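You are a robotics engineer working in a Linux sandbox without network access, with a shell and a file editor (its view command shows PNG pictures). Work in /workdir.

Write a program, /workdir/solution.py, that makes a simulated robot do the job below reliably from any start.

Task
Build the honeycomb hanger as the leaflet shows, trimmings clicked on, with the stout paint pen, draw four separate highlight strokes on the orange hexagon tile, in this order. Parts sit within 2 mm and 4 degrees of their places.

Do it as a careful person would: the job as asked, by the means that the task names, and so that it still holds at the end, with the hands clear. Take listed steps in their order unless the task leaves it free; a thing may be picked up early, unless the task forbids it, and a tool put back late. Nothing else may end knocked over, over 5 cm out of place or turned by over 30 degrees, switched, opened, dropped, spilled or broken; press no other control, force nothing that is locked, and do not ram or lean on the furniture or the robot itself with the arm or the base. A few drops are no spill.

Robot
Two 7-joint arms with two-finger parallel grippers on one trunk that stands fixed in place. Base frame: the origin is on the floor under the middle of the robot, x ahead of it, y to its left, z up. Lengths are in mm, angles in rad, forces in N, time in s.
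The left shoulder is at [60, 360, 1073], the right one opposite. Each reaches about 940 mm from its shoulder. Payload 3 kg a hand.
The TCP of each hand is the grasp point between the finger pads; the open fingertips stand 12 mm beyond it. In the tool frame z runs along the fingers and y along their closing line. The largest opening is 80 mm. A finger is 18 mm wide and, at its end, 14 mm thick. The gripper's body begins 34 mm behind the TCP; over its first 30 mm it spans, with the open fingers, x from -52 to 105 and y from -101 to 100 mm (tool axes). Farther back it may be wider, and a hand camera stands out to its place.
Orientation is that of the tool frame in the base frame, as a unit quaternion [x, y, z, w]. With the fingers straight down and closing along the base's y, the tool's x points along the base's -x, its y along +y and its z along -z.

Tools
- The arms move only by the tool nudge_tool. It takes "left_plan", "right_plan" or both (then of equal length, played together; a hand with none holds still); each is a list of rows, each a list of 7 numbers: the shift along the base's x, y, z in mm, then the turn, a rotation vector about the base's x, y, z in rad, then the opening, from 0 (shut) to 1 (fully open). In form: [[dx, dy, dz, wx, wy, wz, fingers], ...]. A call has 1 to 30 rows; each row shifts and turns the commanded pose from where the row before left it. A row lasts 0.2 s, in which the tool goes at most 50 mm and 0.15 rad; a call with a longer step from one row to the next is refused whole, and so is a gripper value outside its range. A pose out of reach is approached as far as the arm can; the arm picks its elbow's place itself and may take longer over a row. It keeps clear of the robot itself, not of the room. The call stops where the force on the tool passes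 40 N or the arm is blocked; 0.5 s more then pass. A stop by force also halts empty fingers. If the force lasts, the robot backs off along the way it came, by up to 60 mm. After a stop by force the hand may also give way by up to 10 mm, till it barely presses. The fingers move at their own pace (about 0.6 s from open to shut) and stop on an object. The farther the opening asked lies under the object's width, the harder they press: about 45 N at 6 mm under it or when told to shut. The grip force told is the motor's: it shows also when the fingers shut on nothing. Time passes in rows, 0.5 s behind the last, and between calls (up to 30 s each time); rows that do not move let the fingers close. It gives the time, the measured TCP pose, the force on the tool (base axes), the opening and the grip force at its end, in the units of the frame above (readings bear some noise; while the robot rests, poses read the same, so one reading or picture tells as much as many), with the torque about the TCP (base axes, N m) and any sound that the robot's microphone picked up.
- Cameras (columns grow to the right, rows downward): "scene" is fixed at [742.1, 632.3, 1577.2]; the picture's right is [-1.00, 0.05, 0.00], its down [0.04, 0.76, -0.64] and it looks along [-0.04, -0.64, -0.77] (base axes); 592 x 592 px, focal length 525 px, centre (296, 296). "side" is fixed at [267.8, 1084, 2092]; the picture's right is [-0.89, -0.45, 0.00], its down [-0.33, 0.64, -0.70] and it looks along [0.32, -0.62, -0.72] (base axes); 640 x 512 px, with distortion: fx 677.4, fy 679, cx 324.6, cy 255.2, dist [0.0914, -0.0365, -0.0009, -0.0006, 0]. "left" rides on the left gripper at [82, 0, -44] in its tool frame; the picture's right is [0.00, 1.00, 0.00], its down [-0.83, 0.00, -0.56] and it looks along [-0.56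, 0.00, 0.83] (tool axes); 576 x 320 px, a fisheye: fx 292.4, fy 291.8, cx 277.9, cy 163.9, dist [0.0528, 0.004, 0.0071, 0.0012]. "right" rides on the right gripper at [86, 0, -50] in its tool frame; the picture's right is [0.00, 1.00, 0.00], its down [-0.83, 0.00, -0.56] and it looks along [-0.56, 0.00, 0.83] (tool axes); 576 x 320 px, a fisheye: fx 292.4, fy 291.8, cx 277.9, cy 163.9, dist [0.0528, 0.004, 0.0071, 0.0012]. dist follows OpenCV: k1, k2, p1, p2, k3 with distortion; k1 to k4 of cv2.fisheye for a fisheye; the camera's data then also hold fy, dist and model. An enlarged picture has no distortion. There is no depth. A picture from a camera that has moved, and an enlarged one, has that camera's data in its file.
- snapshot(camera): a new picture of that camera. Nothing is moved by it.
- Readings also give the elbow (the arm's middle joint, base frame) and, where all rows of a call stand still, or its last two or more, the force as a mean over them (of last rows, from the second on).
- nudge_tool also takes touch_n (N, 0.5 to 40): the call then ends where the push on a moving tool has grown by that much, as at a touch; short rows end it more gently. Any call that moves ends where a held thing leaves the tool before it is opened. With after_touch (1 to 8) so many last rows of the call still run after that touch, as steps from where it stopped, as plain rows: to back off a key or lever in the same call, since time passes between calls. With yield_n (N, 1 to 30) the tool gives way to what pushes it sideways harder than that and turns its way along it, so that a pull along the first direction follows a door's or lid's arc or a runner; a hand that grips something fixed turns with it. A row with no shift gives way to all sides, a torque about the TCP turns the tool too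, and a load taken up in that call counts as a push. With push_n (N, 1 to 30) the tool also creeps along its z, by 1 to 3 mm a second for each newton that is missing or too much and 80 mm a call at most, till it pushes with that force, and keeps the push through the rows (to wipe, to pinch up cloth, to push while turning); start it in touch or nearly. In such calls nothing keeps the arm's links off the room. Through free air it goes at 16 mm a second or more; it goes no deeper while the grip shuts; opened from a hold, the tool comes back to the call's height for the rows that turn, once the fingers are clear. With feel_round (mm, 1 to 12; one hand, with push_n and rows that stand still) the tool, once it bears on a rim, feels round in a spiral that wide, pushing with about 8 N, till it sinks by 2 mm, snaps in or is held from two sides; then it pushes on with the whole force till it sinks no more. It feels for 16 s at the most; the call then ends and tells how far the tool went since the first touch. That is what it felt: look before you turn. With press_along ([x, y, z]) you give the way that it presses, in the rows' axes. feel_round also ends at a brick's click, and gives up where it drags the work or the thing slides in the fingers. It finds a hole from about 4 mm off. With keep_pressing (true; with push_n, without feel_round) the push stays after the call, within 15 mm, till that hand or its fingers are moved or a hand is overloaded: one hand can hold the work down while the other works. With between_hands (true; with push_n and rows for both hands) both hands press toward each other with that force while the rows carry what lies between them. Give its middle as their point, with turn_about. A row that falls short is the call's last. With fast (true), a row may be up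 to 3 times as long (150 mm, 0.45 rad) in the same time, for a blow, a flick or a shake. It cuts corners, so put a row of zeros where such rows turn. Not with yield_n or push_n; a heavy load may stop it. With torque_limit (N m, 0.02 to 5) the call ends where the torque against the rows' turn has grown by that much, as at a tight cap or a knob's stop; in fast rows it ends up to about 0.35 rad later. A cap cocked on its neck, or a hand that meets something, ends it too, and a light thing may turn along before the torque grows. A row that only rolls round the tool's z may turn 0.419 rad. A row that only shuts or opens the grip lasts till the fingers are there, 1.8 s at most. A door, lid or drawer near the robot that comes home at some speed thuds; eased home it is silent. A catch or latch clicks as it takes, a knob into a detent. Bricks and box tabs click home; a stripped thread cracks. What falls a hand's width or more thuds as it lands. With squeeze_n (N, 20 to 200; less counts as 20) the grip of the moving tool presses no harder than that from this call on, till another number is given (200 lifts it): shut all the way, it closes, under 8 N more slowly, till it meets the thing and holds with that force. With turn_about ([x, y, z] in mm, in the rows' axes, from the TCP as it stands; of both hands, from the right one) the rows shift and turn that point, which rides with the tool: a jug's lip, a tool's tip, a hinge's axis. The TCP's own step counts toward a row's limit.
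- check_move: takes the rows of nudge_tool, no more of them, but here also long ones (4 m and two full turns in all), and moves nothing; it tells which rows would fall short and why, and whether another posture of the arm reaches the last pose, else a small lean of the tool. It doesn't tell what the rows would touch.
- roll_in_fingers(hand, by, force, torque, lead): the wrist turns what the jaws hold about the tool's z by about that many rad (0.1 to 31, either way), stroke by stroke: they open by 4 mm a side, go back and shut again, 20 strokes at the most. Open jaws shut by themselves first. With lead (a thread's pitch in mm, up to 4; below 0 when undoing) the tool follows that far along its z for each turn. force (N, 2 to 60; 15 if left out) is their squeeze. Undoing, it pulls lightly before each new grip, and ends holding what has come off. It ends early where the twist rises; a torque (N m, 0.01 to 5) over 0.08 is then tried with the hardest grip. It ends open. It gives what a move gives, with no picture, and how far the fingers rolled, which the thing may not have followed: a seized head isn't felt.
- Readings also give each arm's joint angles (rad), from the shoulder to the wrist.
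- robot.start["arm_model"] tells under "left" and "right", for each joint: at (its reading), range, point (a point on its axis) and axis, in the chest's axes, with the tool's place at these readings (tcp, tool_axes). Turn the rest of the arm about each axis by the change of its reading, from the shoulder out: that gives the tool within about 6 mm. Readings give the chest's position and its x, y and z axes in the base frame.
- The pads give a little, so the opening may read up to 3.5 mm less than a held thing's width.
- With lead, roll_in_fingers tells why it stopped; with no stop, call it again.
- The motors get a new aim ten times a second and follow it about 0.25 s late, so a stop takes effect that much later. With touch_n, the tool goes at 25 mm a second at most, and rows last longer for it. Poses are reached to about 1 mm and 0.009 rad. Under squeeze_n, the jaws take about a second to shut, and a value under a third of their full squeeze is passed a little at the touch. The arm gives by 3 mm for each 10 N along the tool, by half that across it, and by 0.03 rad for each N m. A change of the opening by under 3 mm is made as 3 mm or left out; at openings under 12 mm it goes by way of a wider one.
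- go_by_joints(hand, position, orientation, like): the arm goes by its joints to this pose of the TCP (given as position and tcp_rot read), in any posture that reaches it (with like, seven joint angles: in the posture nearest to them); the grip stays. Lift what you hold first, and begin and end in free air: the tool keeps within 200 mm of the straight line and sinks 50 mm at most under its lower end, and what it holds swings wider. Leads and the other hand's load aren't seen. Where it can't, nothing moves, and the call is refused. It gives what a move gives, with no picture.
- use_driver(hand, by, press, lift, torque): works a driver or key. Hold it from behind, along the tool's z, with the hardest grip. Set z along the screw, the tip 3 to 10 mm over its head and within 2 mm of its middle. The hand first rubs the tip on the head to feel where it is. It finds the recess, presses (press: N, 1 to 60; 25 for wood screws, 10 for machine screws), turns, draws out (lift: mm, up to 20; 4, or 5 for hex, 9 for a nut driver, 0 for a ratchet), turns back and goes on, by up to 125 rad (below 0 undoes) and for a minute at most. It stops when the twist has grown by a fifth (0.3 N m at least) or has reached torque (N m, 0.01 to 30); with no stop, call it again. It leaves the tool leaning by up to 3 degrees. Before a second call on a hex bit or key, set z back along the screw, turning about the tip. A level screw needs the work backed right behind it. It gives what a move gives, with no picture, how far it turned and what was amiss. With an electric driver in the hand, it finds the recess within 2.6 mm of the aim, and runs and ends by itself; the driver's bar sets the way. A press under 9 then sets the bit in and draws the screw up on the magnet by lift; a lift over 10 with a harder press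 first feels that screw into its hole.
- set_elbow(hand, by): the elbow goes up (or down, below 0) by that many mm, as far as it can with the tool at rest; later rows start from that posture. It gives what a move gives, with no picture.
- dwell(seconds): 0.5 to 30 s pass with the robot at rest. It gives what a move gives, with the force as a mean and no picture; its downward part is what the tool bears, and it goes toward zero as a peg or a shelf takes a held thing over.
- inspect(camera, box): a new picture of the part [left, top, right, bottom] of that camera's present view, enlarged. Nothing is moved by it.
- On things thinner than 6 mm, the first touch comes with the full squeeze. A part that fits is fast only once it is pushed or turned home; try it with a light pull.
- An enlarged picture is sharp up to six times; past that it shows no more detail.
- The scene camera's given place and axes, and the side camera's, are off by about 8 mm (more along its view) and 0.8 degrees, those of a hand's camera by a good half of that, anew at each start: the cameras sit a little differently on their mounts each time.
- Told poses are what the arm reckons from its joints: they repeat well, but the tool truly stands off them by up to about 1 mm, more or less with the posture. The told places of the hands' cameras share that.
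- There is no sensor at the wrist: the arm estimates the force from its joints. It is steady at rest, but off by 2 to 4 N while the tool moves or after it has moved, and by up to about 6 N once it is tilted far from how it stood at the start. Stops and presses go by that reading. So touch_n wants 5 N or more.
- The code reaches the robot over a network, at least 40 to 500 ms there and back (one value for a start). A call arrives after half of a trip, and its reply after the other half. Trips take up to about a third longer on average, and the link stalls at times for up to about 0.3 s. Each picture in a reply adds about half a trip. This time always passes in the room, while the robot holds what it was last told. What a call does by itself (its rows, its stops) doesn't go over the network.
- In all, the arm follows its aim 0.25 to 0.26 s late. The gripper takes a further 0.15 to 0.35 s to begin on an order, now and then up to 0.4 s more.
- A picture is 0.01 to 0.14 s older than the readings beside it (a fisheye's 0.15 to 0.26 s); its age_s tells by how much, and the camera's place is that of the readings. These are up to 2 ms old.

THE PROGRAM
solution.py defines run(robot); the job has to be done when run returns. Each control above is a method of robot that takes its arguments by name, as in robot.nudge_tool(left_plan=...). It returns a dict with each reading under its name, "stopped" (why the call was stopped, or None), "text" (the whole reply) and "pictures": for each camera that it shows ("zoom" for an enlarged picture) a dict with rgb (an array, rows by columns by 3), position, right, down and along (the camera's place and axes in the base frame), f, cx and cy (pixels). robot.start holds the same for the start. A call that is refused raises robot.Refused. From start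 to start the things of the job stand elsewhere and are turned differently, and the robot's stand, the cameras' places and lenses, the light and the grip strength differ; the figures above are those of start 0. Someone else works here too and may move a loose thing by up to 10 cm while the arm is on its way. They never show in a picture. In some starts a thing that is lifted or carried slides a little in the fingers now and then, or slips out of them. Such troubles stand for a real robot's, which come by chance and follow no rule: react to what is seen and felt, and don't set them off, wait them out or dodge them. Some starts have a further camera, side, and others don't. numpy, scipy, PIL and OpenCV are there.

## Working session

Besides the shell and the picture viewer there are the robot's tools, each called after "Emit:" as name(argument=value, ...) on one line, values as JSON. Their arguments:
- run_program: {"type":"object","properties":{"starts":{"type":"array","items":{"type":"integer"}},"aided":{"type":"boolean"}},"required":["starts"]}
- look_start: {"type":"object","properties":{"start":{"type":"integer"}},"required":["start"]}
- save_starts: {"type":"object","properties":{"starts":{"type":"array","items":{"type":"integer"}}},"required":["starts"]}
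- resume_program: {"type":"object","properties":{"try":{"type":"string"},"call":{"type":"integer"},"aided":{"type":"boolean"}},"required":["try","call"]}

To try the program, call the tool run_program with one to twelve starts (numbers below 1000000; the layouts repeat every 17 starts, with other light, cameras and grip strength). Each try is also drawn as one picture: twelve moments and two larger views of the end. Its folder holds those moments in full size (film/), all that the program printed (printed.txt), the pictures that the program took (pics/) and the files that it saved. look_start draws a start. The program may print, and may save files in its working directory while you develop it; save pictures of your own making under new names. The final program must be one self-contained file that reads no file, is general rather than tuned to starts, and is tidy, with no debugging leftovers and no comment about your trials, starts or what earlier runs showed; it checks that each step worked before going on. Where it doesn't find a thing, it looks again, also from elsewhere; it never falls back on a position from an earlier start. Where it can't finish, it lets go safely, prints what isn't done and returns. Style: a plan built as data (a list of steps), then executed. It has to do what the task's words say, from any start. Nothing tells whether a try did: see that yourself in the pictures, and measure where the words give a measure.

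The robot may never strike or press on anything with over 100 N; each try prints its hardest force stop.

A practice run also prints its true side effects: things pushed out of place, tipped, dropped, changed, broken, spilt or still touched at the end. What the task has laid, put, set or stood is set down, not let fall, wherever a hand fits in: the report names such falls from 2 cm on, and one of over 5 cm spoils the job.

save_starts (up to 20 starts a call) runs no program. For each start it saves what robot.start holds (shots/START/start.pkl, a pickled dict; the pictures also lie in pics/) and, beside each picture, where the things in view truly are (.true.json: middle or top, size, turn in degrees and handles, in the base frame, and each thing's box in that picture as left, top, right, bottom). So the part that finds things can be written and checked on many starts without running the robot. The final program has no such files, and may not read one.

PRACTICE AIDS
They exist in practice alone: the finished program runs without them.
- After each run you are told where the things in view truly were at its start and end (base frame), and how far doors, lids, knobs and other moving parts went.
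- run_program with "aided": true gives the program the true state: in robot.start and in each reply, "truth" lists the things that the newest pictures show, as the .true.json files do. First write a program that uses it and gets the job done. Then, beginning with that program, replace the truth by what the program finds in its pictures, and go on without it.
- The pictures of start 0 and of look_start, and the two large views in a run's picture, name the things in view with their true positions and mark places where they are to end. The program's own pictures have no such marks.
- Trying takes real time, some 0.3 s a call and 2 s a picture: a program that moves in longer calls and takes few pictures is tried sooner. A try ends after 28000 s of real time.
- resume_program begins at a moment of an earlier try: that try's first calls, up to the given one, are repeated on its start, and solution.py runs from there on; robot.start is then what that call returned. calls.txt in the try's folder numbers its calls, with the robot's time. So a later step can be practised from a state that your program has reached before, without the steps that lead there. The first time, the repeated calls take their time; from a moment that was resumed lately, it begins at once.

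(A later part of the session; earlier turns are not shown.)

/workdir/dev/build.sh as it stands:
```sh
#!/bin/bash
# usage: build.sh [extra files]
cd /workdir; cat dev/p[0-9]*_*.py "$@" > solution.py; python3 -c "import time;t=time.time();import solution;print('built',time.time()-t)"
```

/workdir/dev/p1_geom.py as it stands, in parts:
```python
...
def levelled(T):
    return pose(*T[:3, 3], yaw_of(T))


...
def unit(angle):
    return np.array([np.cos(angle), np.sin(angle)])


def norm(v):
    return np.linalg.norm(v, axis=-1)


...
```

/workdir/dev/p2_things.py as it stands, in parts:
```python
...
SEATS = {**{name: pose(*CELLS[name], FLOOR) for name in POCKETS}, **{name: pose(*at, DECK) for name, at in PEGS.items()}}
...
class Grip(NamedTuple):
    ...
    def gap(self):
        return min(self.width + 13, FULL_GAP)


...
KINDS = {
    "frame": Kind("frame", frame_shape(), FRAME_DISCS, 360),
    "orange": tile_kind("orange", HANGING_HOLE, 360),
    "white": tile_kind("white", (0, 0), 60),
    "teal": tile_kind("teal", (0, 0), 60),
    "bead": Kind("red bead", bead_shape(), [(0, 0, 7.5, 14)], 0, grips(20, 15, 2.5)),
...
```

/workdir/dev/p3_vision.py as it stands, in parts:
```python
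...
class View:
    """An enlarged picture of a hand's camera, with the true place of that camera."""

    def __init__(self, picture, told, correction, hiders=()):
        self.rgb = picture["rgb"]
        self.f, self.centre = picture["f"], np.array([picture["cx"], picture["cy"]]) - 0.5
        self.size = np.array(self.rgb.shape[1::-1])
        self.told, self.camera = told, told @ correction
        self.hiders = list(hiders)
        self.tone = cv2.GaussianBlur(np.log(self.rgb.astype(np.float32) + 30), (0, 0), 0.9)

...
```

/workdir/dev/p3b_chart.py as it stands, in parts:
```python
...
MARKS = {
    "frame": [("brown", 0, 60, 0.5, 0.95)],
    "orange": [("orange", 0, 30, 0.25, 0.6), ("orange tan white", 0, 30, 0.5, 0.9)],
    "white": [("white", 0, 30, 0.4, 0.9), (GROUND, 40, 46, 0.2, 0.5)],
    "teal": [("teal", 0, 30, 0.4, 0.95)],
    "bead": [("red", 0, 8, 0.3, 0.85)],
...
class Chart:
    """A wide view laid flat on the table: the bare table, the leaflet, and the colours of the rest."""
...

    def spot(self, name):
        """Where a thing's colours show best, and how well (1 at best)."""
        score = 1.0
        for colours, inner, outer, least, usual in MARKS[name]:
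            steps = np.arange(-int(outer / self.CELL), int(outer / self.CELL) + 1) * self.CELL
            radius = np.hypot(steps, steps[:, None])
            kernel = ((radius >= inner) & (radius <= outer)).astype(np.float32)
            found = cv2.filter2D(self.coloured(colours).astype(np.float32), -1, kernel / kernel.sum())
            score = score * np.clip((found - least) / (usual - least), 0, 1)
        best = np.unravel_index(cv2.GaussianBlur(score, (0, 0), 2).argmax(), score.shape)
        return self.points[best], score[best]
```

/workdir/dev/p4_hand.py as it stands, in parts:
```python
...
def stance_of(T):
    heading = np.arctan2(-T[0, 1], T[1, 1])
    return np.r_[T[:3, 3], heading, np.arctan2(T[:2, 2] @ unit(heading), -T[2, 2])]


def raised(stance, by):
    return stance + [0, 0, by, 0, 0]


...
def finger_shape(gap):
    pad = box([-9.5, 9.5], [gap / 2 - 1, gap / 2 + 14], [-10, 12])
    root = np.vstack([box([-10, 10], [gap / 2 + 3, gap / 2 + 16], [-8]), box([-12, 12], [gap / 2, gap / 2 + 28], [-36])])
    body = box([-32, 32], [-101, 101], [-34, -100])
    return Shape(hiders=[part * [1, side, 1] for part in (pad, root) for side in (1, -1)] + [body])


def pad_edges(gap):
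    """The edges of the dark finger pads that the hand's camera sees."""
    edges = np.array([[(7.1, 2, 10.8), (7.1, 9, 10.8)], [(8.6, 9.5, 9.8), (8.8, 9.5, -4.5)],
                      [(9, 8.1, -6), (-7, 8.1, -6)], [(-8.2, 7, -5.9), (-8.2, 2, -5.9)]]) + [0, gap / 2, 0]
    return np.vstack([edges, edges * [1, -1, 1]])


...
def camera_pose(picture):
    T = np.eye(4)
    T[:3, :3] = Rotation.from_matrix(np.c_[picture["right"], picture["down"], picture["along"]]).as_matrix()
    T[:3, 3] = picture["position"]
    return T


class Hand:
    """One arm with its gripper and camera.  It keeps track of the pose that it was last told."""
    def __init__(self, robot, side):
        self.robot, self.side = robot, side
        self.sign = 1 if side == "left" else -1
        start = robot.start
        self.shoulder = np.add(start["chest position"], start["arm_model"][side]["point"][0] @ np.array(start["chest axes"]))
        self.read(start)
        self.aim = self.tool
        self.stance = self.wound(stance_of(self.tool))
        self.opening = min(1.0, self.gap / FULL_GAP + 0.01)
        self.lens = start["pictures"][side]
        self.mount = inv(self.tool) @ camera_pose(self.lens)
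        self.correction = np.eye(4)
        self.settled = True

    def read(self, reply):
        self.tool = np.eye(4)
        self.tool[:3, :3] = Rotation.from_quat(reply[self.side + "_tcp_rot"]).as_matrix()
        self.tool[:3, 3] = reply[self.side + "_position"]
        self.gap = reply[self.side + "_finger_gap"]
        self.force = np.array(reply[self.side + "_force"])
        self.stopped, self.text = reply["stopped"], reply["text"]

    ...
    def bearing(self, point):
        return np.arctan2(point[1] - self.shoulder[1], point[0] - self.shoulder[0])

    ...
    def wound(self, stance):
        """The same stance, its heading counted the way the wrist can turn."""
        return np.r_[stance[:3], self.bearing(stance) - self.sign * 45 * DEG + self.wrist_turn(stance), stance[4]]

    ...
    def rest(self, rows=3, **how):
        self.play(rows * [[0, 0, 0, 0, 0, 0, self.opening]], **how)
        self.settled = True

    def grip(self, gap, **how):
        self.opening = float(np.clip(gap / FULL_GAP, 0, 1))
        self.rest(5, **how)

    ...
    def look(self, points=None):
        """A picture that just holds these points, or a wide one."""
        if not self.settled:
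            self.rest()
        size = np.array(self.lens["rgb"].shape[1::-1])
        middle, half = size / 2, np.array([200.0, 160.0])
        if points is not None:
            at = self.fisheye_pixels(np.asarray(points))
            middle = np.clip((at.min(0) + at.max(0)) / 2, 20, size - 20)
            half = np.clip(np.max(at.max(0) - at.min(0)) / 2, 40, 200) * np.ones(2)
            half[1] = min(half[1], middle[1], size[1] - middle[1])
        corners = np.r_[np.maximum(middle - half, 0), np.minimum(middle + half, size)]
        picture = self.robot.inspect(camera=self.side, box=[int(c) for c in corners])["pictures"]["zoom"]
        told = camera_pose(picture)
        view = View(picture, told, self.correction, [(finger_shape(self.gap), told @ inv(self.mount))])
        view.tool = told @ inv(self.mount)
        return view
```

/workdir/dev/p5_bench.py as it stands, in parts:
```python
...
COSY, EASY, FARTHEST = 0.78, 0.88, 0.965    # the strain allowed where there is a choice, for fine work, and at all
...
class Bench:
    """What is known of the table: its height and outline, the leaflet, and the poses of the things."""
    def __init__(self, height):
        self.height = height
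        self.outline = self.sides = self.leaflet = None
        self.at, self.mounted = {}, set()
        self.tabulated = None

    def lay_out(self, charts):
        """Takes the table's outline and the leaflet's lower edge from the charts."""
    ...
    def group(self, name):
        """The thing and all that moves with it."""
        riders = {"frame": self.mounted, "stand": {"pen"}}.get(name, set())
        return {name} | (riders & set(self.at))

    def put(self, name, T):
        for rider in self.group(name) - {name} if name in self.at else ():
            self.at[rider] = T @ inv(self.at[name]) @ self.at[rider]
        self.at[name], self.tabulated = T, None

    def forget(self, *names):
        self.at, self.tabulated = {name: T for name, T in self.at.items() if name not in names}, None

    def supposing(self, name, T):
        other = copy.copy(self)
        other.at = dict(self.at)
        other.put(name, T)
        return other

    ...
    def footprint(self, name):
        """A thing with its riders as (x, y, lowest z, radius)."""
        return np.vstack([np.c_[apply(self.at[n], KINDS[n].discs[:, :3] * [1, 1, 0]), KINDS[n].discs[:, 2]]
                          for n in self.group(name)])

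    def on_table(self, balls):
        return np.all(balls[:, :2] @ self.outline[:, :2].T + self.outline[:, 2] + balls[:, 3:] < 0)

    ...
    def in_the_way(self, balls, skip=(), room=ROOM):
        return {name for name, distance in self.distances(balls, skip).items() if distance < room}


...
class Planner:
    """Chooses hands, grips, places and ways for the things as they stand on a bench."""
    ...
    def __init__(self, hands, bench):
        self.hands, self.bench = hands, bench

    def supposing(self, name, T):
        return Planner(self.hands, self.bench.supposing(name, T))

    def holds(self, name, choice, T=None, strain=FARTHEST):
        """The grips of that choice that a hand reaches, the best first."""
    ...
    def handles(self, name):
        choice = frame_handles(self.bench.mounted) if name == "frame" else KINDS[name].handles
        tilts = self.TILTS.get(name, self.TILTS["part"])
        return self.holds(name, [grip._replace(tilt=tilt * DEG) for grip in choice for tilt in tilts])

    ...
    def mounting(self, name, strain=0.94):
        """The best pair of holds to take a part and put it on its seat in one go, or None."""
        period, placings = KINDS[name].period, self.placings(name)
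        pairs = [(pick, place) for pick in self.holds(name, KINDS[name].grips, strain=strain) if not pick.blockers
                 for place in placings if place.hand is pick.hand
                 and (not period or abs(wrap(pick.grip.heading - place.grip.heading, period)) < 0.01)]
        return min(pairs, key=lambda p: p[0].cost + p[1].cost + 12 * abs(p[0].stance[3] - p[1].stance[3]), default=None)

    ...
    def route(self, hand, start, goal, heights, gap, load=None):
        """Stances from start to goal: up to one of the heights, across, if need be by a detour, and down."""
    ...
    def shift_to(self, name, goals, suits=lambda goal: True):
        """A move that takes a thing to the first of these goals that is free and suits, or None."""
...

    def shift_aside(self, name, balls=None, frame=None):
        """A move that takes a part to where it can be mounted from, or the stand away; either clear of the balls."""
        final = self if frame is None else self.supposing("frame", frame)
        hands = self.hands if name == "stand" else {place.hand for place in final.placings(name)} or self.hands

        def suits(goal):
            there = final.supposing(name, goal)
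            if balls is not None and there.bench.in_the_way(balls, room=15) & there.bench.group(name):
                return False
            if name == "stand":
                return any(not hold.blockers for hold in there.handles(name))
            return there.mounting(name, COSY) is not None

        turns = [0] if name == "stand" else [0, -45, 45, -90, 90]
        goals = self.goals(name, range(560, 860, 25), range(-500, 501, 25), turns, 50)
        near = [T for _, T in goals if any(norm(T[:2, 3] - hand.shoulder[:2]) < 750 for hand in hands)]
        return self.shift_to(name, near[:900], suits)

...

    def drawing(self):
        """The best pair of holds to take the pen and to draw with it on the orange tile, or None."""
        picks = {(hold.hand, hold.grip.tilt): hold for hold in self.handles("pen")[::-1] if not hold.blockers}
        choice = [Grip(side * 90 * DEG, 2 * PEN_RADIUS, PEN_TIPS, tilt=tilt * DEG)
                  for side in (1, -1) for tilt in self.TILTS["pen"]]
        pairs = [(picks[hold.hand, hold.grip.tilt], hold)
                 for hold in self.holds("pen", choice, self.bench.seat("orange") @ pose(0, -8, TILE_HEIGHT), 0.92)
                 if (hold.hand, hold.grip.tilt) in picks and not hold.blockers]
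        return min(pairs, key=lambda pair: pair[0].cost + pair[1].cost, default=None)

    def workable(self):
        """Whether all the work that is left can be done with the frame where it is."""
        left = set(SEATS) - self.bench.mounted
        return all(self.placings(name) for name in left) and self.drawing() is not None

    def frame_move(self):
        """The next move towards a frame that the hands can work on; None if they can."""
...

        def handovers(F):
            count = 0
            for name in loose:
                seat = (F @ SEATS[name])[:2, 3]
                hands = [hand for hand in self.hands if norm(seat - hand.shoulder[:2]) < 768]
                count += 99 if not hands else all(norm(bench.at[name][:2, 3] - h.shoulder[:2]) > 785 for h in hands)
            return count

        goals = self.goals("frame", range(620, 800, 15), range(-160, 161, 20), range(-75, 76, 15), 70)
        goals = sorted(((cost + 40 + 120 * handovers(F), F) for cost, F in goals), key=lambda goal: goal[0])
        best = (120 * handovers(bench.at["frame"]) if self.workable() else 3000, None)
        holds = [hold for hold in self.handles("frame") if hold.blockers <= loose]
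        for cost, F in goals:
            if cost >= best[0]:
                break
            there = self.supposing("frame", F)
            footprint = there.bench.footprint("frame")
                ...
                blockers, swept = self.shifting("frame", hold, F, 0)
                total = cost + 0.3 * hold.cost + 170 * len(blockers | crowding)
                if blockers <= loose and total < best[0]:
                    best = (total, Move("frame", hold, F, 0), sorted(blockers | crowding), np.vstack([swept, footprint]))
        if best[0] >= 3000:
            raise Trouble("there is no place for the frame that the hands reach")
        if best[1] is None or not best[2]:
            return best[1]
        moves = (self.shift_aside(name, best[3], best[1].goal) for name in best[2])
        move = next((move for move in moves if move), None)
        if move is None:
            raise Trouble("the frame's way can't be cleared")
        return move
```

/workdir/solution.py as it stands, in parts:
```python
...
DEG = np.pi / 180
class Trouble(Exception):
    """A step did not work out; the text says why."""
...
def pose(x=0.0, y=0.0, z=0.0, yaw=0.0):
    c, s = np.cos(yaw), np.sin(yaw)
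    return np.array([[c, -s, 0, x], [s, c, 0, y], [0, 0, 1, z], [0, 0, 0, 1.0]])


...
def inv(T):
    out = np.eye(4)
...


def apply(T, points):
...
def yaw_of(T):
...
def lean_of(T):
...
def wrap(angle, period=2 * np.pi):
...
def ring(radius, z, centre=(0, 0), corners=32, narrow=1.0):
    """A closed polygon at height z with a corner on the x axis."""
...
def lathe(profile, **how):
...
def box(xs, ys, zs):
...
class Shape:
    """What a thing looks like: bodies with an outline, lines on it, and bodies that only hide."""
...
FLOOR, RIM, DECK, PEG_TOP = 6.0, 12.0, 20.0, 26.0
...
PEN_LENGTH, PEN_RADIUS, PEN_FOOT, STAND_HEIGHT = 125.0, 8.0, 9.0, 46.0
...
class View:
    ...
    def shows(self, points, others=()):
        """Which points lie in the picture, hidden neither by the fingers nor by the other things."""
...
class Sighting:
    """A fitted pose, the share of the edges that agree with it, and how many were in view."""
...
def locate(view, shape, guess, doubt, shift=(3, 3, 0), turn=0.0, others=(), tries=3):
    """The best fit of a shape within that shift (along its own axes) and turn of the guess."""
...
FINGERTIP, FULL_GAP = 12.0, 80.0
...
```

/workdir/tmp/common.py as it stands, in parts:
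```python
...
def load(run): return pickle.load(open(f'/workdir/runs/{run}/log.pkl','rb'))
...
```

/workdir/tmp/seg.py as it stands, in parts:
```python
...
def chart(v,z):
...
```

```bash
cd /workdir && python3 - <<'EOF'
p='dev/p5_bench.py'; s=open(p).read()
a=s.index("    def shift_aside(self"); b=s.index("    def drawing(self):")
s=s[:a]+'''    def handy(self, name):
        """Whether a hand can take a thing firmly and with ease."""
        return any(not hold.blockers for hold in self.holds(name, KINDS[name].grips, strain=COSY))

    def shift_aside(self, name, balls=None, frame=None, ready=True):
        """A move that takes a thing clear of the balls, to where it is handy or even ready for mounting."""
        final = self if frame is None else self.supposing("frame", frame)

        def suits(goal):
            there = final.supposing(name, goal)
            if balls is not None and there.bench.in_the_way(balls, room=15) & there.bench.group(name):
                return False
            return there.mounting(name, COSY) is not None if ready and name in SEATS else there.handy(name)

        turns = [0] if name == "stand" else [0, -45, 45, -90, 90]
        goals = self.goals(name, range(560, 860, 25), range(-500, 501, 25), turns, 50)
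        near = [T for _, T in goals if any(norm(T[:2, 3] - hand.shoulder[:2]) < 750 for hand in self.hands)]
        return self.shift_to(name, near[:900], suits)

    def way_for(self, name):
        """The next move towards getting a part mounted that can't be mounted from where it lies."""
        move = self.shift_aside(name) or (None if self.handy(name) else self.shift_aside(name, ready=False))
        loose = set(self.bench.at) - self.bench.group("frame") - {name}
        blocked = [(hold.cost + 200 * len(movers) + 200 * ("stand" in movers), hold, movers)
                   for hold in self.handles(name) if hold.blockers and hold.blockers <= loose
                   for movers in [sorted({"stand" if n == "pen" else n for n in hold.blockers})]]
        for _, hold, movers in sorted(blocked, key=lambda entry: entry[0])[:4]:
            if move is None:
                inward = np.r_[70 * unit(hold.hand.bearing(hold.stance)), 0, 0, 0]
                balls = np.vstack([hold.hand.balls(hold.stance - share * inward, hold.grip.gap()) for share in (0, 1, 2)])
                move = self.shift_aside(movers[0], balls) or self.shift_aside(movers[0], balls, ready=False)
        return move

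'''+s[b:]
a=s.index("        def handovers(F):"); b=s.index('        goals = self.goals("frame"')
s=s[:a]+'''        def handovers(F):
            count = 0
            for name in loose:
                away = [(norm((F @ SEATS[name])[:2, 3] - hand.shoulder[:2]), norm(bench.at[name][:2, 3] - hand.shoulder[:2]))
                        for hand in self.hands]
                count += min((1 * (part > 785) + 1 * (part > 880) for seat, part in away if seat < 768), default=99)
            return count

'''+s[b:]
s=s.replace('''        moves = (self.shift_aside(name, best[3], best[1].goal) for name in best[2])''','''        moves = (self.shift_aside(name, best[3], best[1].goal, ready) for ready in (True, False) for name in best[2])''')
open(p,'w').write(s)
EOF
cd tmp; python3 plan2.py $(seq 0 16) | cut -c1-100
```

```text
0
    frame[l h-78 t0 lift0] (762,41)->(680,-20) turn 15
    white[l h-22 t12 lift0] (856,298)->(785,300) turn 0
      carry teal detour 
    bead[l h-23 t20 lift0] (839,191)->(785,200) turn 0
    stand[r h38 t0 lift0] (819,-327)->(785,-175) turn 0
    bow[r h17 t20 ROUGH lift0] (921,-310)->(785,-300) turn 90
      carry bow  high
    pen right 0 0.71 0.44
    3.0s
1
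    frame[l h-81 t0 lift0] (723,24)->(680,20) turn 0
    bee[l h-60 t20 lift0] (823,241)->(785,250) turn -90
    pen right 0 0.76 0.44
    1.5s
2
    frame[r h83 t0 lift0] (799,-57)->(710,60) turn 0
    pen right 0 0.61 0.68
    1.4s
3
    frame[r h95 t0 lift0] (802,-59)->(725,-80) turn -14
    white[l h168 t-37 lift0] (892,159)->(685,50) turn 0
    pen right 0 0.78 0.5
    2.3s
4
    frame[l h-62 t0 lift0] (780,87)->(665,60) turn -29
    orange[l h170 t-29 lift0] (911,321)->(785,250) turn 0
    sunflower[r h-162 t-29 lift0] (862,-81)->(760,-100) turn 0
    pen right 0 0.19 0.46
    1.6s
5
    bow[r h139 t0 lift30] (642,-91)->(685,-225) turn 0
    frame[r h85 t0 lift0] (801,-94)->(695,-40) turn -14
    bead[l h-24 t20 lift0] (858,155)->(785,175) turn 0
    pen right 15 0.75 0.57
    4.6s
6
    white[l h-78 t0 lift30] (635,110)->(610,-50) turn 0
    frame[l h-83 t0 lift0] (808,81)->(665,160) turn 0
    orange[l h-132 t-29 lift0] (852,272)->(785,325) turn 0
    bee[l h176 t-37 ROUGH lift0] (924,377)->(785,375) turn 0
    pen right 0 0.61 0.78
    3.4s
7
    frame[l h-74 t20 lift0] (843,12)->(710,40) turn 0
    pen right 15 0.68 0.74
    0.8s
8
    bee[r h51 t0 lift0] (658,19)->(585,25) turn 0
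    frame[r h94 t0 lift0] (817,-69)->(680,-20) turn 0
      carry bow  high
    pen right 0 0.53 0.44
    2.9s
9
    frame[l h-59 t0 lift0] (717,18)->(665,20) turn 0
    teal[r h-26 t20 lift0] (851,-398)->(785,-400) turn 0
      carry teal detour 
    stand[r h63 t0 lift0] (748,-247)->(710,-125) turn 0
    bow[r h-155 t-22 ROUGH lift0] (913,-230)->(785,-250) turn 0
      carry bow  high
    pen right 0 0.42 0.33
    2.1s
10
    frame[r h63 t0 lift0] (730,-43)->(665,0) turn 0
    sunflower[r h-58 t20 lift0] (792,-305)->(785,-300) turn 0
    bow[r h-177 t-37 ROUGH lift0] (900,-75)->(785,-175) turn 0
    pen right 0 0.63 0.7
    1.1s
11
    frame[l h-61 t0 lift0] (825,133)->(755,160) turn -59
    teal[r h54 t0 lift0] (644,-283)->(610,-150) turn 0
    bow[r h20 t20 ROUGH lift0] (855,-157)->(685,-50) turn -45
    pen right 30 0.68 0.66
    16.9s
12
    frame[r h73 t0 lift0] (816,-99)->(665,-20) turn 0
    pen right 0 0.81 0.39
    1.2s
13
    frame[l h-36 t0 lift0] (734,116)->(650,20) turn 0
    teal[r h-160 t-29 lift0] (884,-133)->(760,125) turn 0
      carry sunflower detour 
    pen right 0 0.53 0.52
    2.4s
14
    bead[r h77 t0 lift0] (646,60)->(610,50) turn 0
    frame[l h-43 t20 lift0] (876,131)->(695,100) turn 0
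    pen right 15 0.0 0.86
    4.0s
15
    white[l h-54 t0 lift0] (671,-6)->(685,150) turn 0
    frame[l h-45 t20 lift0] (840,41)->(665,0) turn 0
      carry teal detour 
    bee[l h-33 t20 lift0] (853,314)->(785,325) turn 0
    pen right 0 0.56 0.55
    3.0s
16
    frame[l h-57 t0 lift0] (771,48)->(665,20) turn 0
      carry teal  high
    stand[r h57 t0 lift0] (707,-206)->(735,-300) turn 0
    bow[r h163 t-37 ROUGH lift0] (886,-181)->(760,-150) turn 0
    pen right 0 0.36 0.44
    2.7s
```

```bash
cd /workdir && python3 - <<'EOF'
p='dev/p5_bench.py'; s=open(p).read()
s=s.replace("range(-75, 76, 15), 70)","(0, -12, 12, -25, 25, -50, 50, -75, 75), 200)")
open(p,'w').write(s)

p='dev/p3_vision.py'; s=open(p).read()
s=s.replace('''    def __init__(self, picture, told, correction, hiders=()):
        self.rgb = picture["rgb"]''','''    def __init__(self, picture, tool, camera, hiders=()):
        self.rgb = picture["rgb"]''')
s=s.replace("        self.told, self.camera = told, told @ correction\n","        self.tool, self.camera = tool, camera\n")
open(p,'w').write(s)

p='dev/p4_hand.py'; s=open(p).read()
a=s.index('        told = camera_pose(picture)\n')
s=s[:a]+'''        told = camera_pose(picture)
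        tool = told @ inv(self.mount)
        return View(picture, tool, tool @ self.mount @ self.correction, [(finger_shape(self.gap), tool)])
'''
open(p,'w').write(s)
EOF
sed -n '/def look/,$p' dev/p4_hand.py; python3 - <<'EOF'
import sys; sys.path.insert(0,'/workdir/tmp')
import pickle,numpy as np
L=pickle.load(open('/workdir/runs/010_start26/log.pkl','rb'))
np.set_printoptions(precision=3,suppress=True)
for e in L[:6]: print(e['tag'],e['f'],e['centre'],e['rgb'].shape); print(np.linalg.inv(e['tool'])@e['told']-e['mount']); print(e['tool'][:3].ravel())
EOF
```

```text
    def look(self, points=None):
        """A picture that just holds these points, or a wide one."""
        if not self.settled:
            self.rest()
        size = np.array(self.lens["rgb"].shape[1::-1])
        middle, half = size / 2, np.array([200.0, 160.0])
        if points is not None:
            at = self.fisheye_pixels(np.asarray(points))
            middle = np.clip((at.min(0) + at.max(0)) / 2, 20, size - 20)
            half = np.clip(np.max(at.max(0) - at.min(0)) / 2, 40, 200) * np.ones(2)
            half[1] = min(half[1], middle[1], size[1] - middle[1])
        corners = np.r_[np.maximum(middle - half, 0), np.minimum(middle + half, size)]
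        picture = self.robot.inspect(camera=self.side, box=[int(c) for c in corners])["pictures"]["zoom"]
        told = camera_pose(picture)
        tool = told @ inv(self.mount)
        return View(picture, tool, tool @ self.mount @ self.correction, [(finger_shape(self.gap), tool)])
run:fingers 331.9 [289.  129.2] (576, 576, 3)
[[-0. -0. -0.  0.]
 [ 0.  0. -0.  0.]
 [-0. -0.  0. -0.]
 [ 0.  0.  0.  0.]]
[  -1.       0.       0.     599.526    0.       1.       0.     299.897
   -0.       0.      -1.    1000.444]
run:fingers 379.0 [288.1 104.4] (576, 576, 3)
[[-0. -0. -0. -0.]
 [ 0.  0. -0.  0.]
 [-0. -0.  0. -0.]
 [ 0.  0.  0.  0.]]
[  -1.       0.       0.     599.526    0.       1.       0.     299.899
   -0.       0.      -1.    1000.444]
run:fingers 547.7 [288.3  25.2] (576, 576, 3)
[[-0. -0. -0. -0.]
 [ 0.  0. -0.  0.]
 [-0. -0.  0. -0.]
 [ 0.  0.  0.  0.]]
[  -1.       0.       0.     599.526    0.       1.       0.     299.899
   -0.       0.      -1.    1000.444]
run:fingers 771.1 [286.9 -80.3] (576, 576, 3)
[[-0. -0. -0. -0.]
 [ 0.  0. -0.  0.]
 [-0. -0.  0. -0.]
 [ 0.  0.  0.  0.]]
[  -1.       0.       0.     599.526    0.       1.       0.     299.899
   -0.       0.      -1.    1000.444]
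shoot:frame 581.8 [287.1 331. ] (576, 576, 3)
[[ 0. -0. -0.  0.]
 [ 0.  0. -0. -0.]
 [-0. -0.  0.  0.]
 [ 0.  0.  0.  0.]]
[  0.61    0.792   0.004 753.214   0.792  -0.61    0.     67.578   0.002
   0.003  -1.    910.384]
shoot:frame 605.8 [287.  400.8] (576, 576, 3)
[[-0. -0. -0.  0.]
 [ 0. -0. -0. -0.]
 [-0. -0.  0.  0.]
 [ 0.  0.  0.  0.]]
[  0.435   0.887  -0.154 768.532   0.835  -0.461  -0.3   120.217  -0.337
   0.002  -0.941 910.652]
```

```bash
cd /workdir && cat > dev/p6_scout.py <<'EOF'


# --------------------------------------------------------------------------- getting about and finding things

TABLE_GUESS = 740.0
HOVER, TRAVEL, OVERVIEW = 65.0, 175.0, 350.0    # heights above a grip, and two above the table
CONVINCING = 0.6                                # the share of a thing's edges that a sighting needs
# Places (x, y, heading) from which the left hand views the table; the right hand's are mirrored.
LOOKOUTS = [(620, 150, 0), (620, 430, 0)]
MORE_LOOKOUTS = [(560, 290, 0), (700, 420, -50), (700, 60, 40), (720, 260, 0), (640, 60, -60), (640, 400, 50)]


class Scout:
    """Moves the empty hands about, and keeps the bench up to date with what their cameras see."""

    def __init__(self, robot):
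        self.hands = [Hand(robot, side) for side in ("left", "right")]
        self.bench = Bench(TABLE_GUESS)
        self.planner = Planner(self.hands, self.bench)

    # ----- getting about

    def follow(self, hand, *stances, **how):
        if not hand.move(*stances, **how):
            raise Trouble(f"the {hand.side} hand did not get there ({hand.stopped or 'out of reach'})")

    def way(self, hand, goal, gap):
        """Stances that lead an empty hand to the goal over the tops of all things."""
        top = self.bench.height + TRAVEL
        if self.bench.leaflet is None:
            return [np.r_[hand.stance[:2], max(top, hand.stance[2]), hand.stance[3:]], goal]
        return self.planner.route(hand, hand.stance, goal, [top, top + 80], gap)

    def park(self, hand):
        spot = np.array([450, hand.sign * 450, self.bench.height + 310, 0, 0])
        if norm(hand.stance[:3] - spot[:3]) > 20:
            self.follow(hand, *self.way(hand, spot, hand.gap))

    def travel(self, hand, goal, gap):
        for other in self.hands:
            if other is not hand:
                self.park(other)
        way = self.way(hand, goal, max(gap, hand.gap))
        if norm(way[0][:3] - hand.stance[:3]) > 1:
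            self.follow(hand, way[0])
        self.follow(hand, *way[1:], gap=gap, rest=3)

    # ----- seeing

    def calibrate(self, hand):
        """Finds how the camera truly sits on the hand from where it sees the open fingers."""
        view = hand.look(apply(hand.tool, box([-15, 15], [-65, 65], [-20, 20])))
        view.hiders = []
        pads = Shape(lines=apply(inv(hand.mount), pad_edges(hand.gap)), step=0.5)
        found = Sighting(view.camera)
        for shift, turn in ((14, 0.001), (3, 0.005)):
            found = locate(view, pads, found.pose, np.repeat([8, turn], 3), (shift,) * 3)
        if found.quality < CONVINCING:
            raise Trouble(f"the {hand.side} camera does not show the fingers")
        hand.correction = inv(found.pose) @ view.camera
        hand.calibrated = True

    def fit(self, hand, name, guess, shift, turn, doubt=(1.5, 0.012)):
        """Looks for a thing within that shift and turn of a guess; doubt is that of its height and its lean."""
        kind = KINDS[name]
        turn = min(turn, kind.period / 2)
        hull = apply(guess, kind.hull if turn < 0.6 else lathe([(kind.radius, 0), (kind.radius, kind.height)]))
        view = hand.look(np.vstack([hull + step for step in box([-shift, shift], [-shift, shift], [0])]))
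        others = [(KINDS[other].shape, T) for other, T in self.bench.at.items()
                  if other != name and norm(T[:2, 3] - guess[:2, 3]) < 220]
        doubts = np.array([shift, shift, doubt[0], doubt[1], doubt[1], 0.1 if kind.period else 0.001])
        return locate(view, kind.shape, guess, doubts, (shift, shift, 0), turn, others)

    def sight(self, hand, name, shift, turn, guess=None):
        """Notes where a thing on the table is; tells whether it was seen near the guess."""
        guess = self.bench.at[name] if guess is None else guess
        found = self.fit(hand, name, guess, shift, turn, (1.5, 0.04 if name == "pen" else 0.012))
        if found.quality < CONVINCING:
            return False
        self.bench.put(name, found.pose if name == "pen" else levelled(found.pose))
        return True

    def overlook(self, hand, lookout):
        x, y, heading = lookout
        stance = np.array([x, hand.sign * y, self.bench.height + OVERVIEW, hand.sign * heading * DEG, 0])
        self.travel(hand, stance, FULL_GAP)
        if not hand.calibrated:
            self.calibrate(hand)
        return Chart(hand.look(), self.bench.height)

    def pick_out(self, hand, chart, names):
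        """Notes those of the named things that the chart shows and a closer look bears out."""
        for name in [name for name in MARKS if name in names]:
            point, score = chart.spot(name, self.bench.covered())
            kind, guess = KINDS[name], pose(*point)
            whole = chart.view.shows(apply(guess, ring(0.7 * kind.radius, 0))).all()
            if score > 0.4 and whole and self.sight(hand, name, 12 + 0.3 * kind.radius, np.pi, guess):
                if name == "stand" and not self.sight(hand, "pen", 8, 0, self.bench.at[name] @ pose(z=PEN_FOOT)):
                    self.bench.forget(name)

    def survey(self):
        charts = []
        for hand, lookout in itertools.product(self.hands, LOOKOUTS):
            charts.append(self.overlook(hand, lookout))
            self.pick_out(hand, charts[-1], set(KINDS) - set(self.bench.at))
        self.bench.lay_out(charts)
        self.search(set(KINDS) - set(self.bench.at))

    def search(self, names):
        """Looks from one place after another till the named things are found again."""
        last = [self.bench.at[name][:2, 3] for name in names if name in self.bench.at]
        self.bench.forget(*names)
        for lookouts in (LOOKOUTS, MORE_LOOKOUTS):
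            places = [(hand, lookout) for hand in self.hands for lookout in lookouts]
            places.sort(key=lambda p: min((abs(at[1] - p[0].sign * p[1][1]) for at in last), default=0))
            for hand, lookout in places:
                missing = set(names) - set(self.bench.at)
                if missing:
                    self.pick_out(hand, self.overlook(hand, lookout), missing)
        missing = set(names) - set(self.bench.at)
        if missing:
            raise Trouble("not found: " + ", ".join(KINDS[name].title for name in sorted(missing)))
EOF
cat > dev/p7_job.py <<'EOF'


# --------------------------------------------------------------------------- the work

class Job(Scout):
    """The actions that the plan is made of."""

    def settle(self, hand, stance, tolerance=0.4):
        for _ in range(2):
            miss = stance[:3] - hand.tool[:3, 3]
            if norm(miss) > tolerance:
                self.follow(hand, hand.stance + np.r_[miss, 0, 0], rest=3)

    def take(self, name, hold):
        """Grips a thing, looking at it on the way.  Tells whether it still was where the hold was meant for."""
        hand, grip = hold.hand, hold.grip
        self.travel(hand, raised(hold.stance, HOVER), grip.gap())
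        for height, shift in ((HOVER, 14), (0, 5)):
            if not self.sight(hand, name, shift, 0.25):
                self.follow(hand, raised(hold.stance, HOVER))
                self.search(self.bench.group(name))
                return False
            stance = hand.wound(grip.stance(self.bench.at[name]))
            if height:
                self.follow(hand, raised(stance, 30))
            if height or norm(stance[:2] - hand.tool[:2, 3]) > 1.2 or abs(stance[3] - hand.stance[3]) > 2 * DEG:
                self.follow(hand, stance, step=4, rest=3, touch_n=10)
        hand.grip(0)
        return True

    def let_go(self, hand, gap):
        hand.grip(gap)
        self.follow(hand, raised(hand.stance, HOVER), step=15, rest=3)

    def shift(self, move):
        hand, grip = move.hold.hand, move.hold.grip
        if not self.take(move.name, move.hold):
            return
        goal = grip.stance(move.goal)
        goal[2] = hand.stance[2]
        self.follow(hand, raised(hand.stance, move.lift + 0.5), raised(goal, move.lift + 0.5), step=15)
        self.follow(hand, goal, step=4, rest=2)
        self.bench.put(move.name, move.goal)
        self.let_go(hand, grip.gap())
        if not self.sight(hand, move.name, 25 if grip.rough else 12, np.pi if grip.rough else 0.3):
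            self.search(self.bench.group(move.name))

    def bring_frame(self):
        for _ in range(10):
            move = self.planner.frame_move()
            if move is None:
                return
            self.shift(move)
            if move.name == "frame" and self.planner.workable():
                return
        raise Trouble("the frame could not be brought within reach")

    def fetch(self, name):
        """Takes a part so that it can be mounted, first shifting what it takes.  Gives the hold for placing it."""
        for _ in range(10):
            pair = self.planner.mounting(name)
            if pair is None:
                move = self.planner.way_for(name)
                if move is None:
                    break
                self.shift(move)
            elif self.take(name, pair[0]):
                return pair[1]
        raise Trouble(f"the {KINDS[name].title} could not be taken")

    def in_hand(self, hand, name, guess):
        found = self.fit(hand, name, hand.tool @ guess, 4, 0.15, (0.7, 0.02))
        return inv(hand.tool) @ found.pose
EOF
python3 - <<'EOF'
p='/workdir/dev/p3b_chart.py'; s=open(p).read()
s=s.replace('''    def spot(self, name):
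        """Where a thing's colours show best, and how well (1 at best)."""
        score = 1.0
''','''    def spot(self, name, covered):
        """Where a thing's colours show best outside the covered discs, and how well (1 at best)."""
        score = np.ones(self.colour.shape, np.float32)
        for x, y, radius in covered:
            score[norm(self.points[..., :2] - (x, y)) < radius] = 0
''')
open(p,'w').write(s)
p='/workdir/dev/p5_bench.py'; s=open(p).read()
s=s.replace('''    def on_table(self, balls):''','''    def covered(self):
        return [(*disc[:2], disc[3]) for name in self.at for disc in self.footprint(name)]

    def on_table(self, balls):''')
open(p,'w').write(s)
p='/workdir/dev/p4_hand.py'; s=open(p).read()
s=s.replace("        self.correction = np.eye(4)\n","        self.correction, self.calibrated = np.eye(4), False\n")
open(p,'w').write(s)
EOF
cat > dev/dbg.py <<'EOF'


import pickle as _pk, sys as _sys, time as _time
np.set_printoptions(precision=2, suppress=True, linewidth=160)
_LOG = []
_NAMES={'honeycomb frame':'frame','teal hexagon tile':'teal','orange hexagon tile':'orange','white hexagon tile':'white','red bead':'bead','small sunflower':'sunflower','gingham bow':'bow','resin bee':'bee','stout paint pen':'pen','pen stand':'stand'}
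_TRUTH = {}
_N = [0, 0.0]
def _truth(reply):
    for t in reply.get('truth') or ():
        if t['name'] in _NAMES:
            k=_NAMES[t['name']]; T=pose(t['centre'][0],t['centre'][1],t['foot_top_z'][0],t['yaw']*DEG)
            if k=='frame': T=T@pose(0,-19.3)
            if k=='bow': T=T@pose(0,11.7)
            _TRUTH[k]=(T,_N[0],t)
def _who(n=2, count=3):
    f=_sys._getframe(n); out=[]
    while f and len(out)<count:
        if f.f_code.co_name not in ('follow','move','play','rest','look','_look','_logged_look','call','_logged_fit','fit','<genexpr>'): out.append(f.f_code.co_name)
        f=f.f_back
    return '<'.join(out)
class _Spy:
    def __init__(self, robot): self.r=robot; self.start=robot.start; self.Refused=robot.Refused
    def __getattr__(self, name):
        fn=getattr(self.r,name)
        def call(**k):
            rep=fn(**k); _N[0]+=1; _N[1]=rep.get('t',_N[1]); _truth(rep)
            if name=='nudge_tool':
                side='left' if 'left_plan' in k else 'right'; rows=np.array(k[side+'_plan'])
                T=np.eye(4); T[:3,:3]=Rotation.from_quat(rep[side+'_tcp_rot']).as_matrix(); T[:3,3]=rep[side+'_position']; st=stance_of(T)
                extra=[l for l in rep['text'].split('\n') if not l.startswith(('left_','right_','t:','chest','truth'))]
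                print(f"#{_N[0]} t{_N[1]:.0f} {_who(1)} {side[0]} {len(rows)}r", {a:b for a,b in k.items() if 'plan' not in a} or '', '->', np.round(st[:3],1), np.round(st[3:]/DEG,1), 'gap',rep[side+'_finger_gap'],'F',np.array(rep[side+'_force']), rep['stopped'] or '', ' '.join(extra)[:260])
            return rep
        return call
_look = Hand.look
def _logged_look(self, *a, **k):
    v = _look(self, *a, **k)
    _LOG.append(dict(hand=self.side, jpg=cv2.imencode('.png',v.rgb)[1], f=v.f, centre=v.centre, camera=v.camera, gap=self.gap, tool=v.tool, mount=self.mount, correction=self.correction.copy(), tag=_who(1), call=_N[0]))
    return v
Hand.look = _logged_look
_fit = Scout.fit
def _logged_fit(self, hand, name, guess, *a, **k):
    t0=_time.process_time(); g=_fit(self, hand, name, guess, *a, **k); e=_LOG[-1]
    e.update(name=name, guess=guess, args=a, pose=g.pose, quality=g.quality, at=dict(self.bench.at))
    err=''
    if name in _TRUTH and _TRUTH[name][1]==_N[0]:
        T=_TRUTH[name][0]; e['truth']=T; P=KINDS[name].period; R=pose(yaw=-stance_of(hand.tool)[3])[:3,:3]
        err=f"err(fwd,left,up) {R@(g.pose[:3,3]-T[:3,3])} {wrap(yaw_of(g.pose)-yaw_of(T),P)/DEG if P else 0:.1f}"
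    print(f"#{_N[0]} L{len(_LOG)-1} {_who(1)} {hand.side[0]} {name} q{g.quality:.2f} n{g.count}", np.round(g.pose[:3,3],1), f"yaw{yaw_of(g.pose)/DEG:.1f} lean{lean_of(g.pose)/DEG:.1f} d{norm(g.pose[:3,3]-guess[:3,3]):.1f}", err, f"{_time.process_time()-t0:.1f}s")
    return g
Scout.fit = _logged_fit
_run = run
def run(robot):
    try: _run(_Spy(robot))
    finally: _pk.dump(_LOG, open('log.pkl', 'wb'))
EOF
cat > dev/x_phys1.py <<'EOF'


def run(robot):
    J = Job(robot); B = J.bench
    for h in J.hands: J.park(h)
    J.survey(); print({k: T[:3,3] for k,T in B.at.items()})
    J.bring_frame()
    for name in ("orange", "white", "teal", "bead", "sunflower", "bee", "bow"):
        place = J.fetch(name); hand = place.hand
        held = J.in_hand(hand, name, inv(hand.tool) @ B.at[name])
        goal = hand.wound(stance_of(B.seat(name) @ inv(held))); goal[4]=0
        lift = 42; over = raised(goal, B.height + 36 - B.seat(name)[2,3])
        J.follow(hand, *J.planner.route(hand, hand.stance, over, [hand.stance[2]+lift, hand.stance[2]+150], hand.gap, (name, held)), step=25, rest=3)
        B.put(name, hand.tool @ held)
        held = J.in_hand(hand, name, held); B.put(name, hand.tool @ held)
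        J.sight(hand, "frame", 6, 0.1)
        part, seat = levelled(hand.tool @ held), B.seat(name)
        P = KINDS[name].period
        turn = wrap(yaw_of(seat) - yaw_of(part), P) if P else 0
        goal = stance_of(pose(*seat[:3,3], yaw_of(part) + turn) @ inv(part) @ hand.tool); goal[4] = hand.stance[4]
        print(name, 'held', held[:3,3], 'goal', goal[:3], goal[3]/DEG)
        top = B.at['frame'][2,3] + PEG_TOP - seat[2,3]
        J.follow(hand, raised(goal, top + 3), step=3, rest=3)
        ok = hand.move(raised(goal, -4), step=1.2, touch_n=8)
        print(name, 'insert', ok, 'above seat', hand.tool[2,3] - goal[2])
        hand.rest(3); J.in_hand(hand, name, held)
        for f in (10, 20, 30):
            hand.rest(6, push_n=f); print('push', f, hand.tool[2,3] - goal[2])
        hand.aim, hand.stance = hand.tool, hand.wound(stance_of(hand.tool))
        hand.grip(place.grip.gap())
        B.put(name, B.seat(name)); B.mounted |= {name}
        J.follow(hand, raised(hand.stance, 50), step=15, rest=3)
        J.fit(hand, name, B.seat(name), 4, 0.15, (4, 0.05))
    for h in J.hands: J.park(h)
EOF
dev/build.sh dev/x_phys1.py dev/dbg.py; grep -n "^def \|^class " solution.py | head -60 | tr '\n' ' ' | cut -c1-900
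```

```text
built 0.7106671333312988
20:class Trouble(Exception): 26:def pose(x=0.0, y=0.0, z=0.0, yaw=0.0): 31:def twist(six): 39:def inv(T): 46:def apply(T, points): 50:def yaw_of(T): 54:def levelled(T): 58:def lean_of(T): 62:def wrap(angle, period=2 * np.pi): 66:def unit(angle): 70:def norm(v): 76:def ring(radius, z, centre=(0, 0), corners=32, narrow=1.0): 82:def lathe(profile, **how): 86:def box(xs, ys, zs): 90:class Solid: 114:class Shape: 154:def hexagon(radius, z, centre=(0, 0)): 158:def hexagon_discs(radius, top, centre=(0, 0)): 163:def frame_shape(): 180:def tile_shape(hole): 185:def bead_shape(): 189:def sunflower_shape(): 196:def bee_shape(): 209:def bow_shape(): 222:def pen_shape(): 228:def stand_shape(): 235:class Grip(NamedTuple): 254:def grips(step, width, tips, **more): 258:class Kind: 274:def tile_kind(colour, hole, period): 279:def frame_handles(filled): 319:class View: 390:class Sighting: 397:def refine(v
```

Emit:
run_program(starts=[36], aided=true)

```text
start 36: the program crashed; ended at 72 s after 43 calls; force stops 0; side effects: none; picture: runs/011_start36/film.png
truly, at the start (base frame, mm): honeycomb frame middle [819.0, -60.0, 753.0], turned -97.0 degrees; teal hexagon tile middle [620.0, -8.0, 747.0], turned -45.0 degrees; orange hexagon tile middle [753.0, 401.0, 747.0], turned -147.0 degrees; white hexagon tile middle [601.0, 146.0, 747.0], turned -109.0 degrees; red bead middle [762.0, 266.0, 747.0], turned -141.0 degrees; small sunflower middle [697.0, 207.0, 747.0], turned -112.0 degrees; gingham bow middle [658.0, -138.0, 748.0], turned 22.0 degrees; resin bee middle [682.0, 296.0, 747.0], turned -14.0 degrees; stout paint pen middle [781.0, -257.0, 811.0], turned -129.0 degrees; pen stand middle [780.0, -257.0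, 763.0], turned -129.0 degrees
truly, at the end (base frame, mm): honeycomb frame middle [729.0, 57.0, 753.0], turned -97.0 degrees; teal hexagon tile middle [620.0, -8.0, 747.0], turned -45.0 degrees; orange hexagon tile middle [709.0, 215.0, 757.0], turned -110.0 degrees; white hexagon tile middle [601.0, 146.0, 747.0], turned -109.0 degrees; red bead middle [762.0, 266.0, 747.0], turned -141.0 degrees; small sunflower middle [694.0, 205.0, 747.0], turned -112.0 degrees; gingham bow middle [658.0, -138.0, 748.0], turned 22.0 degrees; resin bee middle [682.0, 296.0, 747.0], turned -14.0 degrees; stout paint pen middle [781.0, -257.0, 811.0], turned -129.0 degrees; leaflet middle [1088.0, 58.0, 873.0], turned -97.0 degrees
] gap 21.6 F [ 0.6 -0.4 -0.2]  right joints allow a turn about the tool's z of: [3.142, -4.189]
#36 t62 travel<take<fetch l 18r  -> [754.6 400.1 824.1] [-87.1  -0.2] gap 68.0 F [ 0.7 -1.  -0.1]  left joints allow a turn about the tool's z of: [2.443, -4.014]
#37 L19 sight<take<fetch l orange q0.99 n351 [752.6 401.3 740. ] yaw-147.2 lean0.1 d3.0 err(fwd,left,up) [-0.29 -0.35 -0.  ] -0.2 0.2s
#38 t64 take<fetch<run l 1r  -> [752.7 400.9 790.3] [-87.1  -0.2] gap 68.0 F [-0.3 -1.  -0.5]  left joints allow a turn about the tool's z of: [2.443, -4.189]
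#39 t66 take<fetch<run l 11r {'touch_n': 10} -> [752.6 401.2 759.5] [-87.1  -0.2] gap 68.0 F [ 0.4 -0.8  0.6]  left joints allow a turn about the tool's z of: [2.443, -4.189]
#40 L20 sight<take<fetch l orange q0.95 n351 [752.8 401.  739.7] yaw-147.1 lean0.2 d0.5 err(fwd,left,up) [-0.01 -0.17 -0.35] -0.1 0.1s
#41 t69 grip<take<fetch l 5r  -> [752.6 401.2 759.5] [-87.1  -0.2] gap 54.3 F [ 0.3 -0.7  0.7]  left joints allow a turn about the tool's z of: [2.443, -4.189]
#42 L21 in_hand<run<run l orange q0.92 n269 [752.7 401.  739.6] yaw-147.1 lean0.2 d0.2 err(fwd,left,up) [-0.05 -0.34 -0.38] -0.1 0.1s
#43 t72 run<run<<module> l 20r  -> [705.5 190.6 801.4] [-55.9   0. ] gap 0.0 F [-1.5 -1.3  0.9] stopped in row 11 (left hand): the held thing left the tool; the commanded pose is now the measured one left joints allow a turn about the tool's z of: [3.316, -3.316] stopped in row 11 (left hand): the held thing left the tool; the commanded pose is now the measured one
Traceback (most recent call last):
  File "solution.py", line 1288, in run
    try: _run(_Spy(robot))
         ~~~~^^^^^^^^^^^^^
  File "solution.py", line 1213, in run
    J.follow(hand, *J.planner.route(hand, hand.stance, over, [hand.stance[2]+lift, hand.stance[2]+150], hand.gap, (name, held)), step=25, rest=3)
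    ~~~~~~~~^^^^^^^^^^^^^^^^^^^^^^^^^^^^^^^^^^^^^^^^^^^^^^^^^^^^^^^^^^^^^^^^^^^^^^^^^^^^^^^^^^^^^^^^^^^^^^^^^^^^^^^^^^^^^^^^^^^^^^^^^^^^^^^^^^^^^
  File "solution.py", line 1030, in follow
    raise Trouble(f"the {hand.side} hand did not get there ({hand.stopped or 'out of reach'})")
<run_path>.Trouble: the left hand did not get there (stopped in row 11 (left hand): the held thing left the tool; the commanded pose is now the measured one)
```

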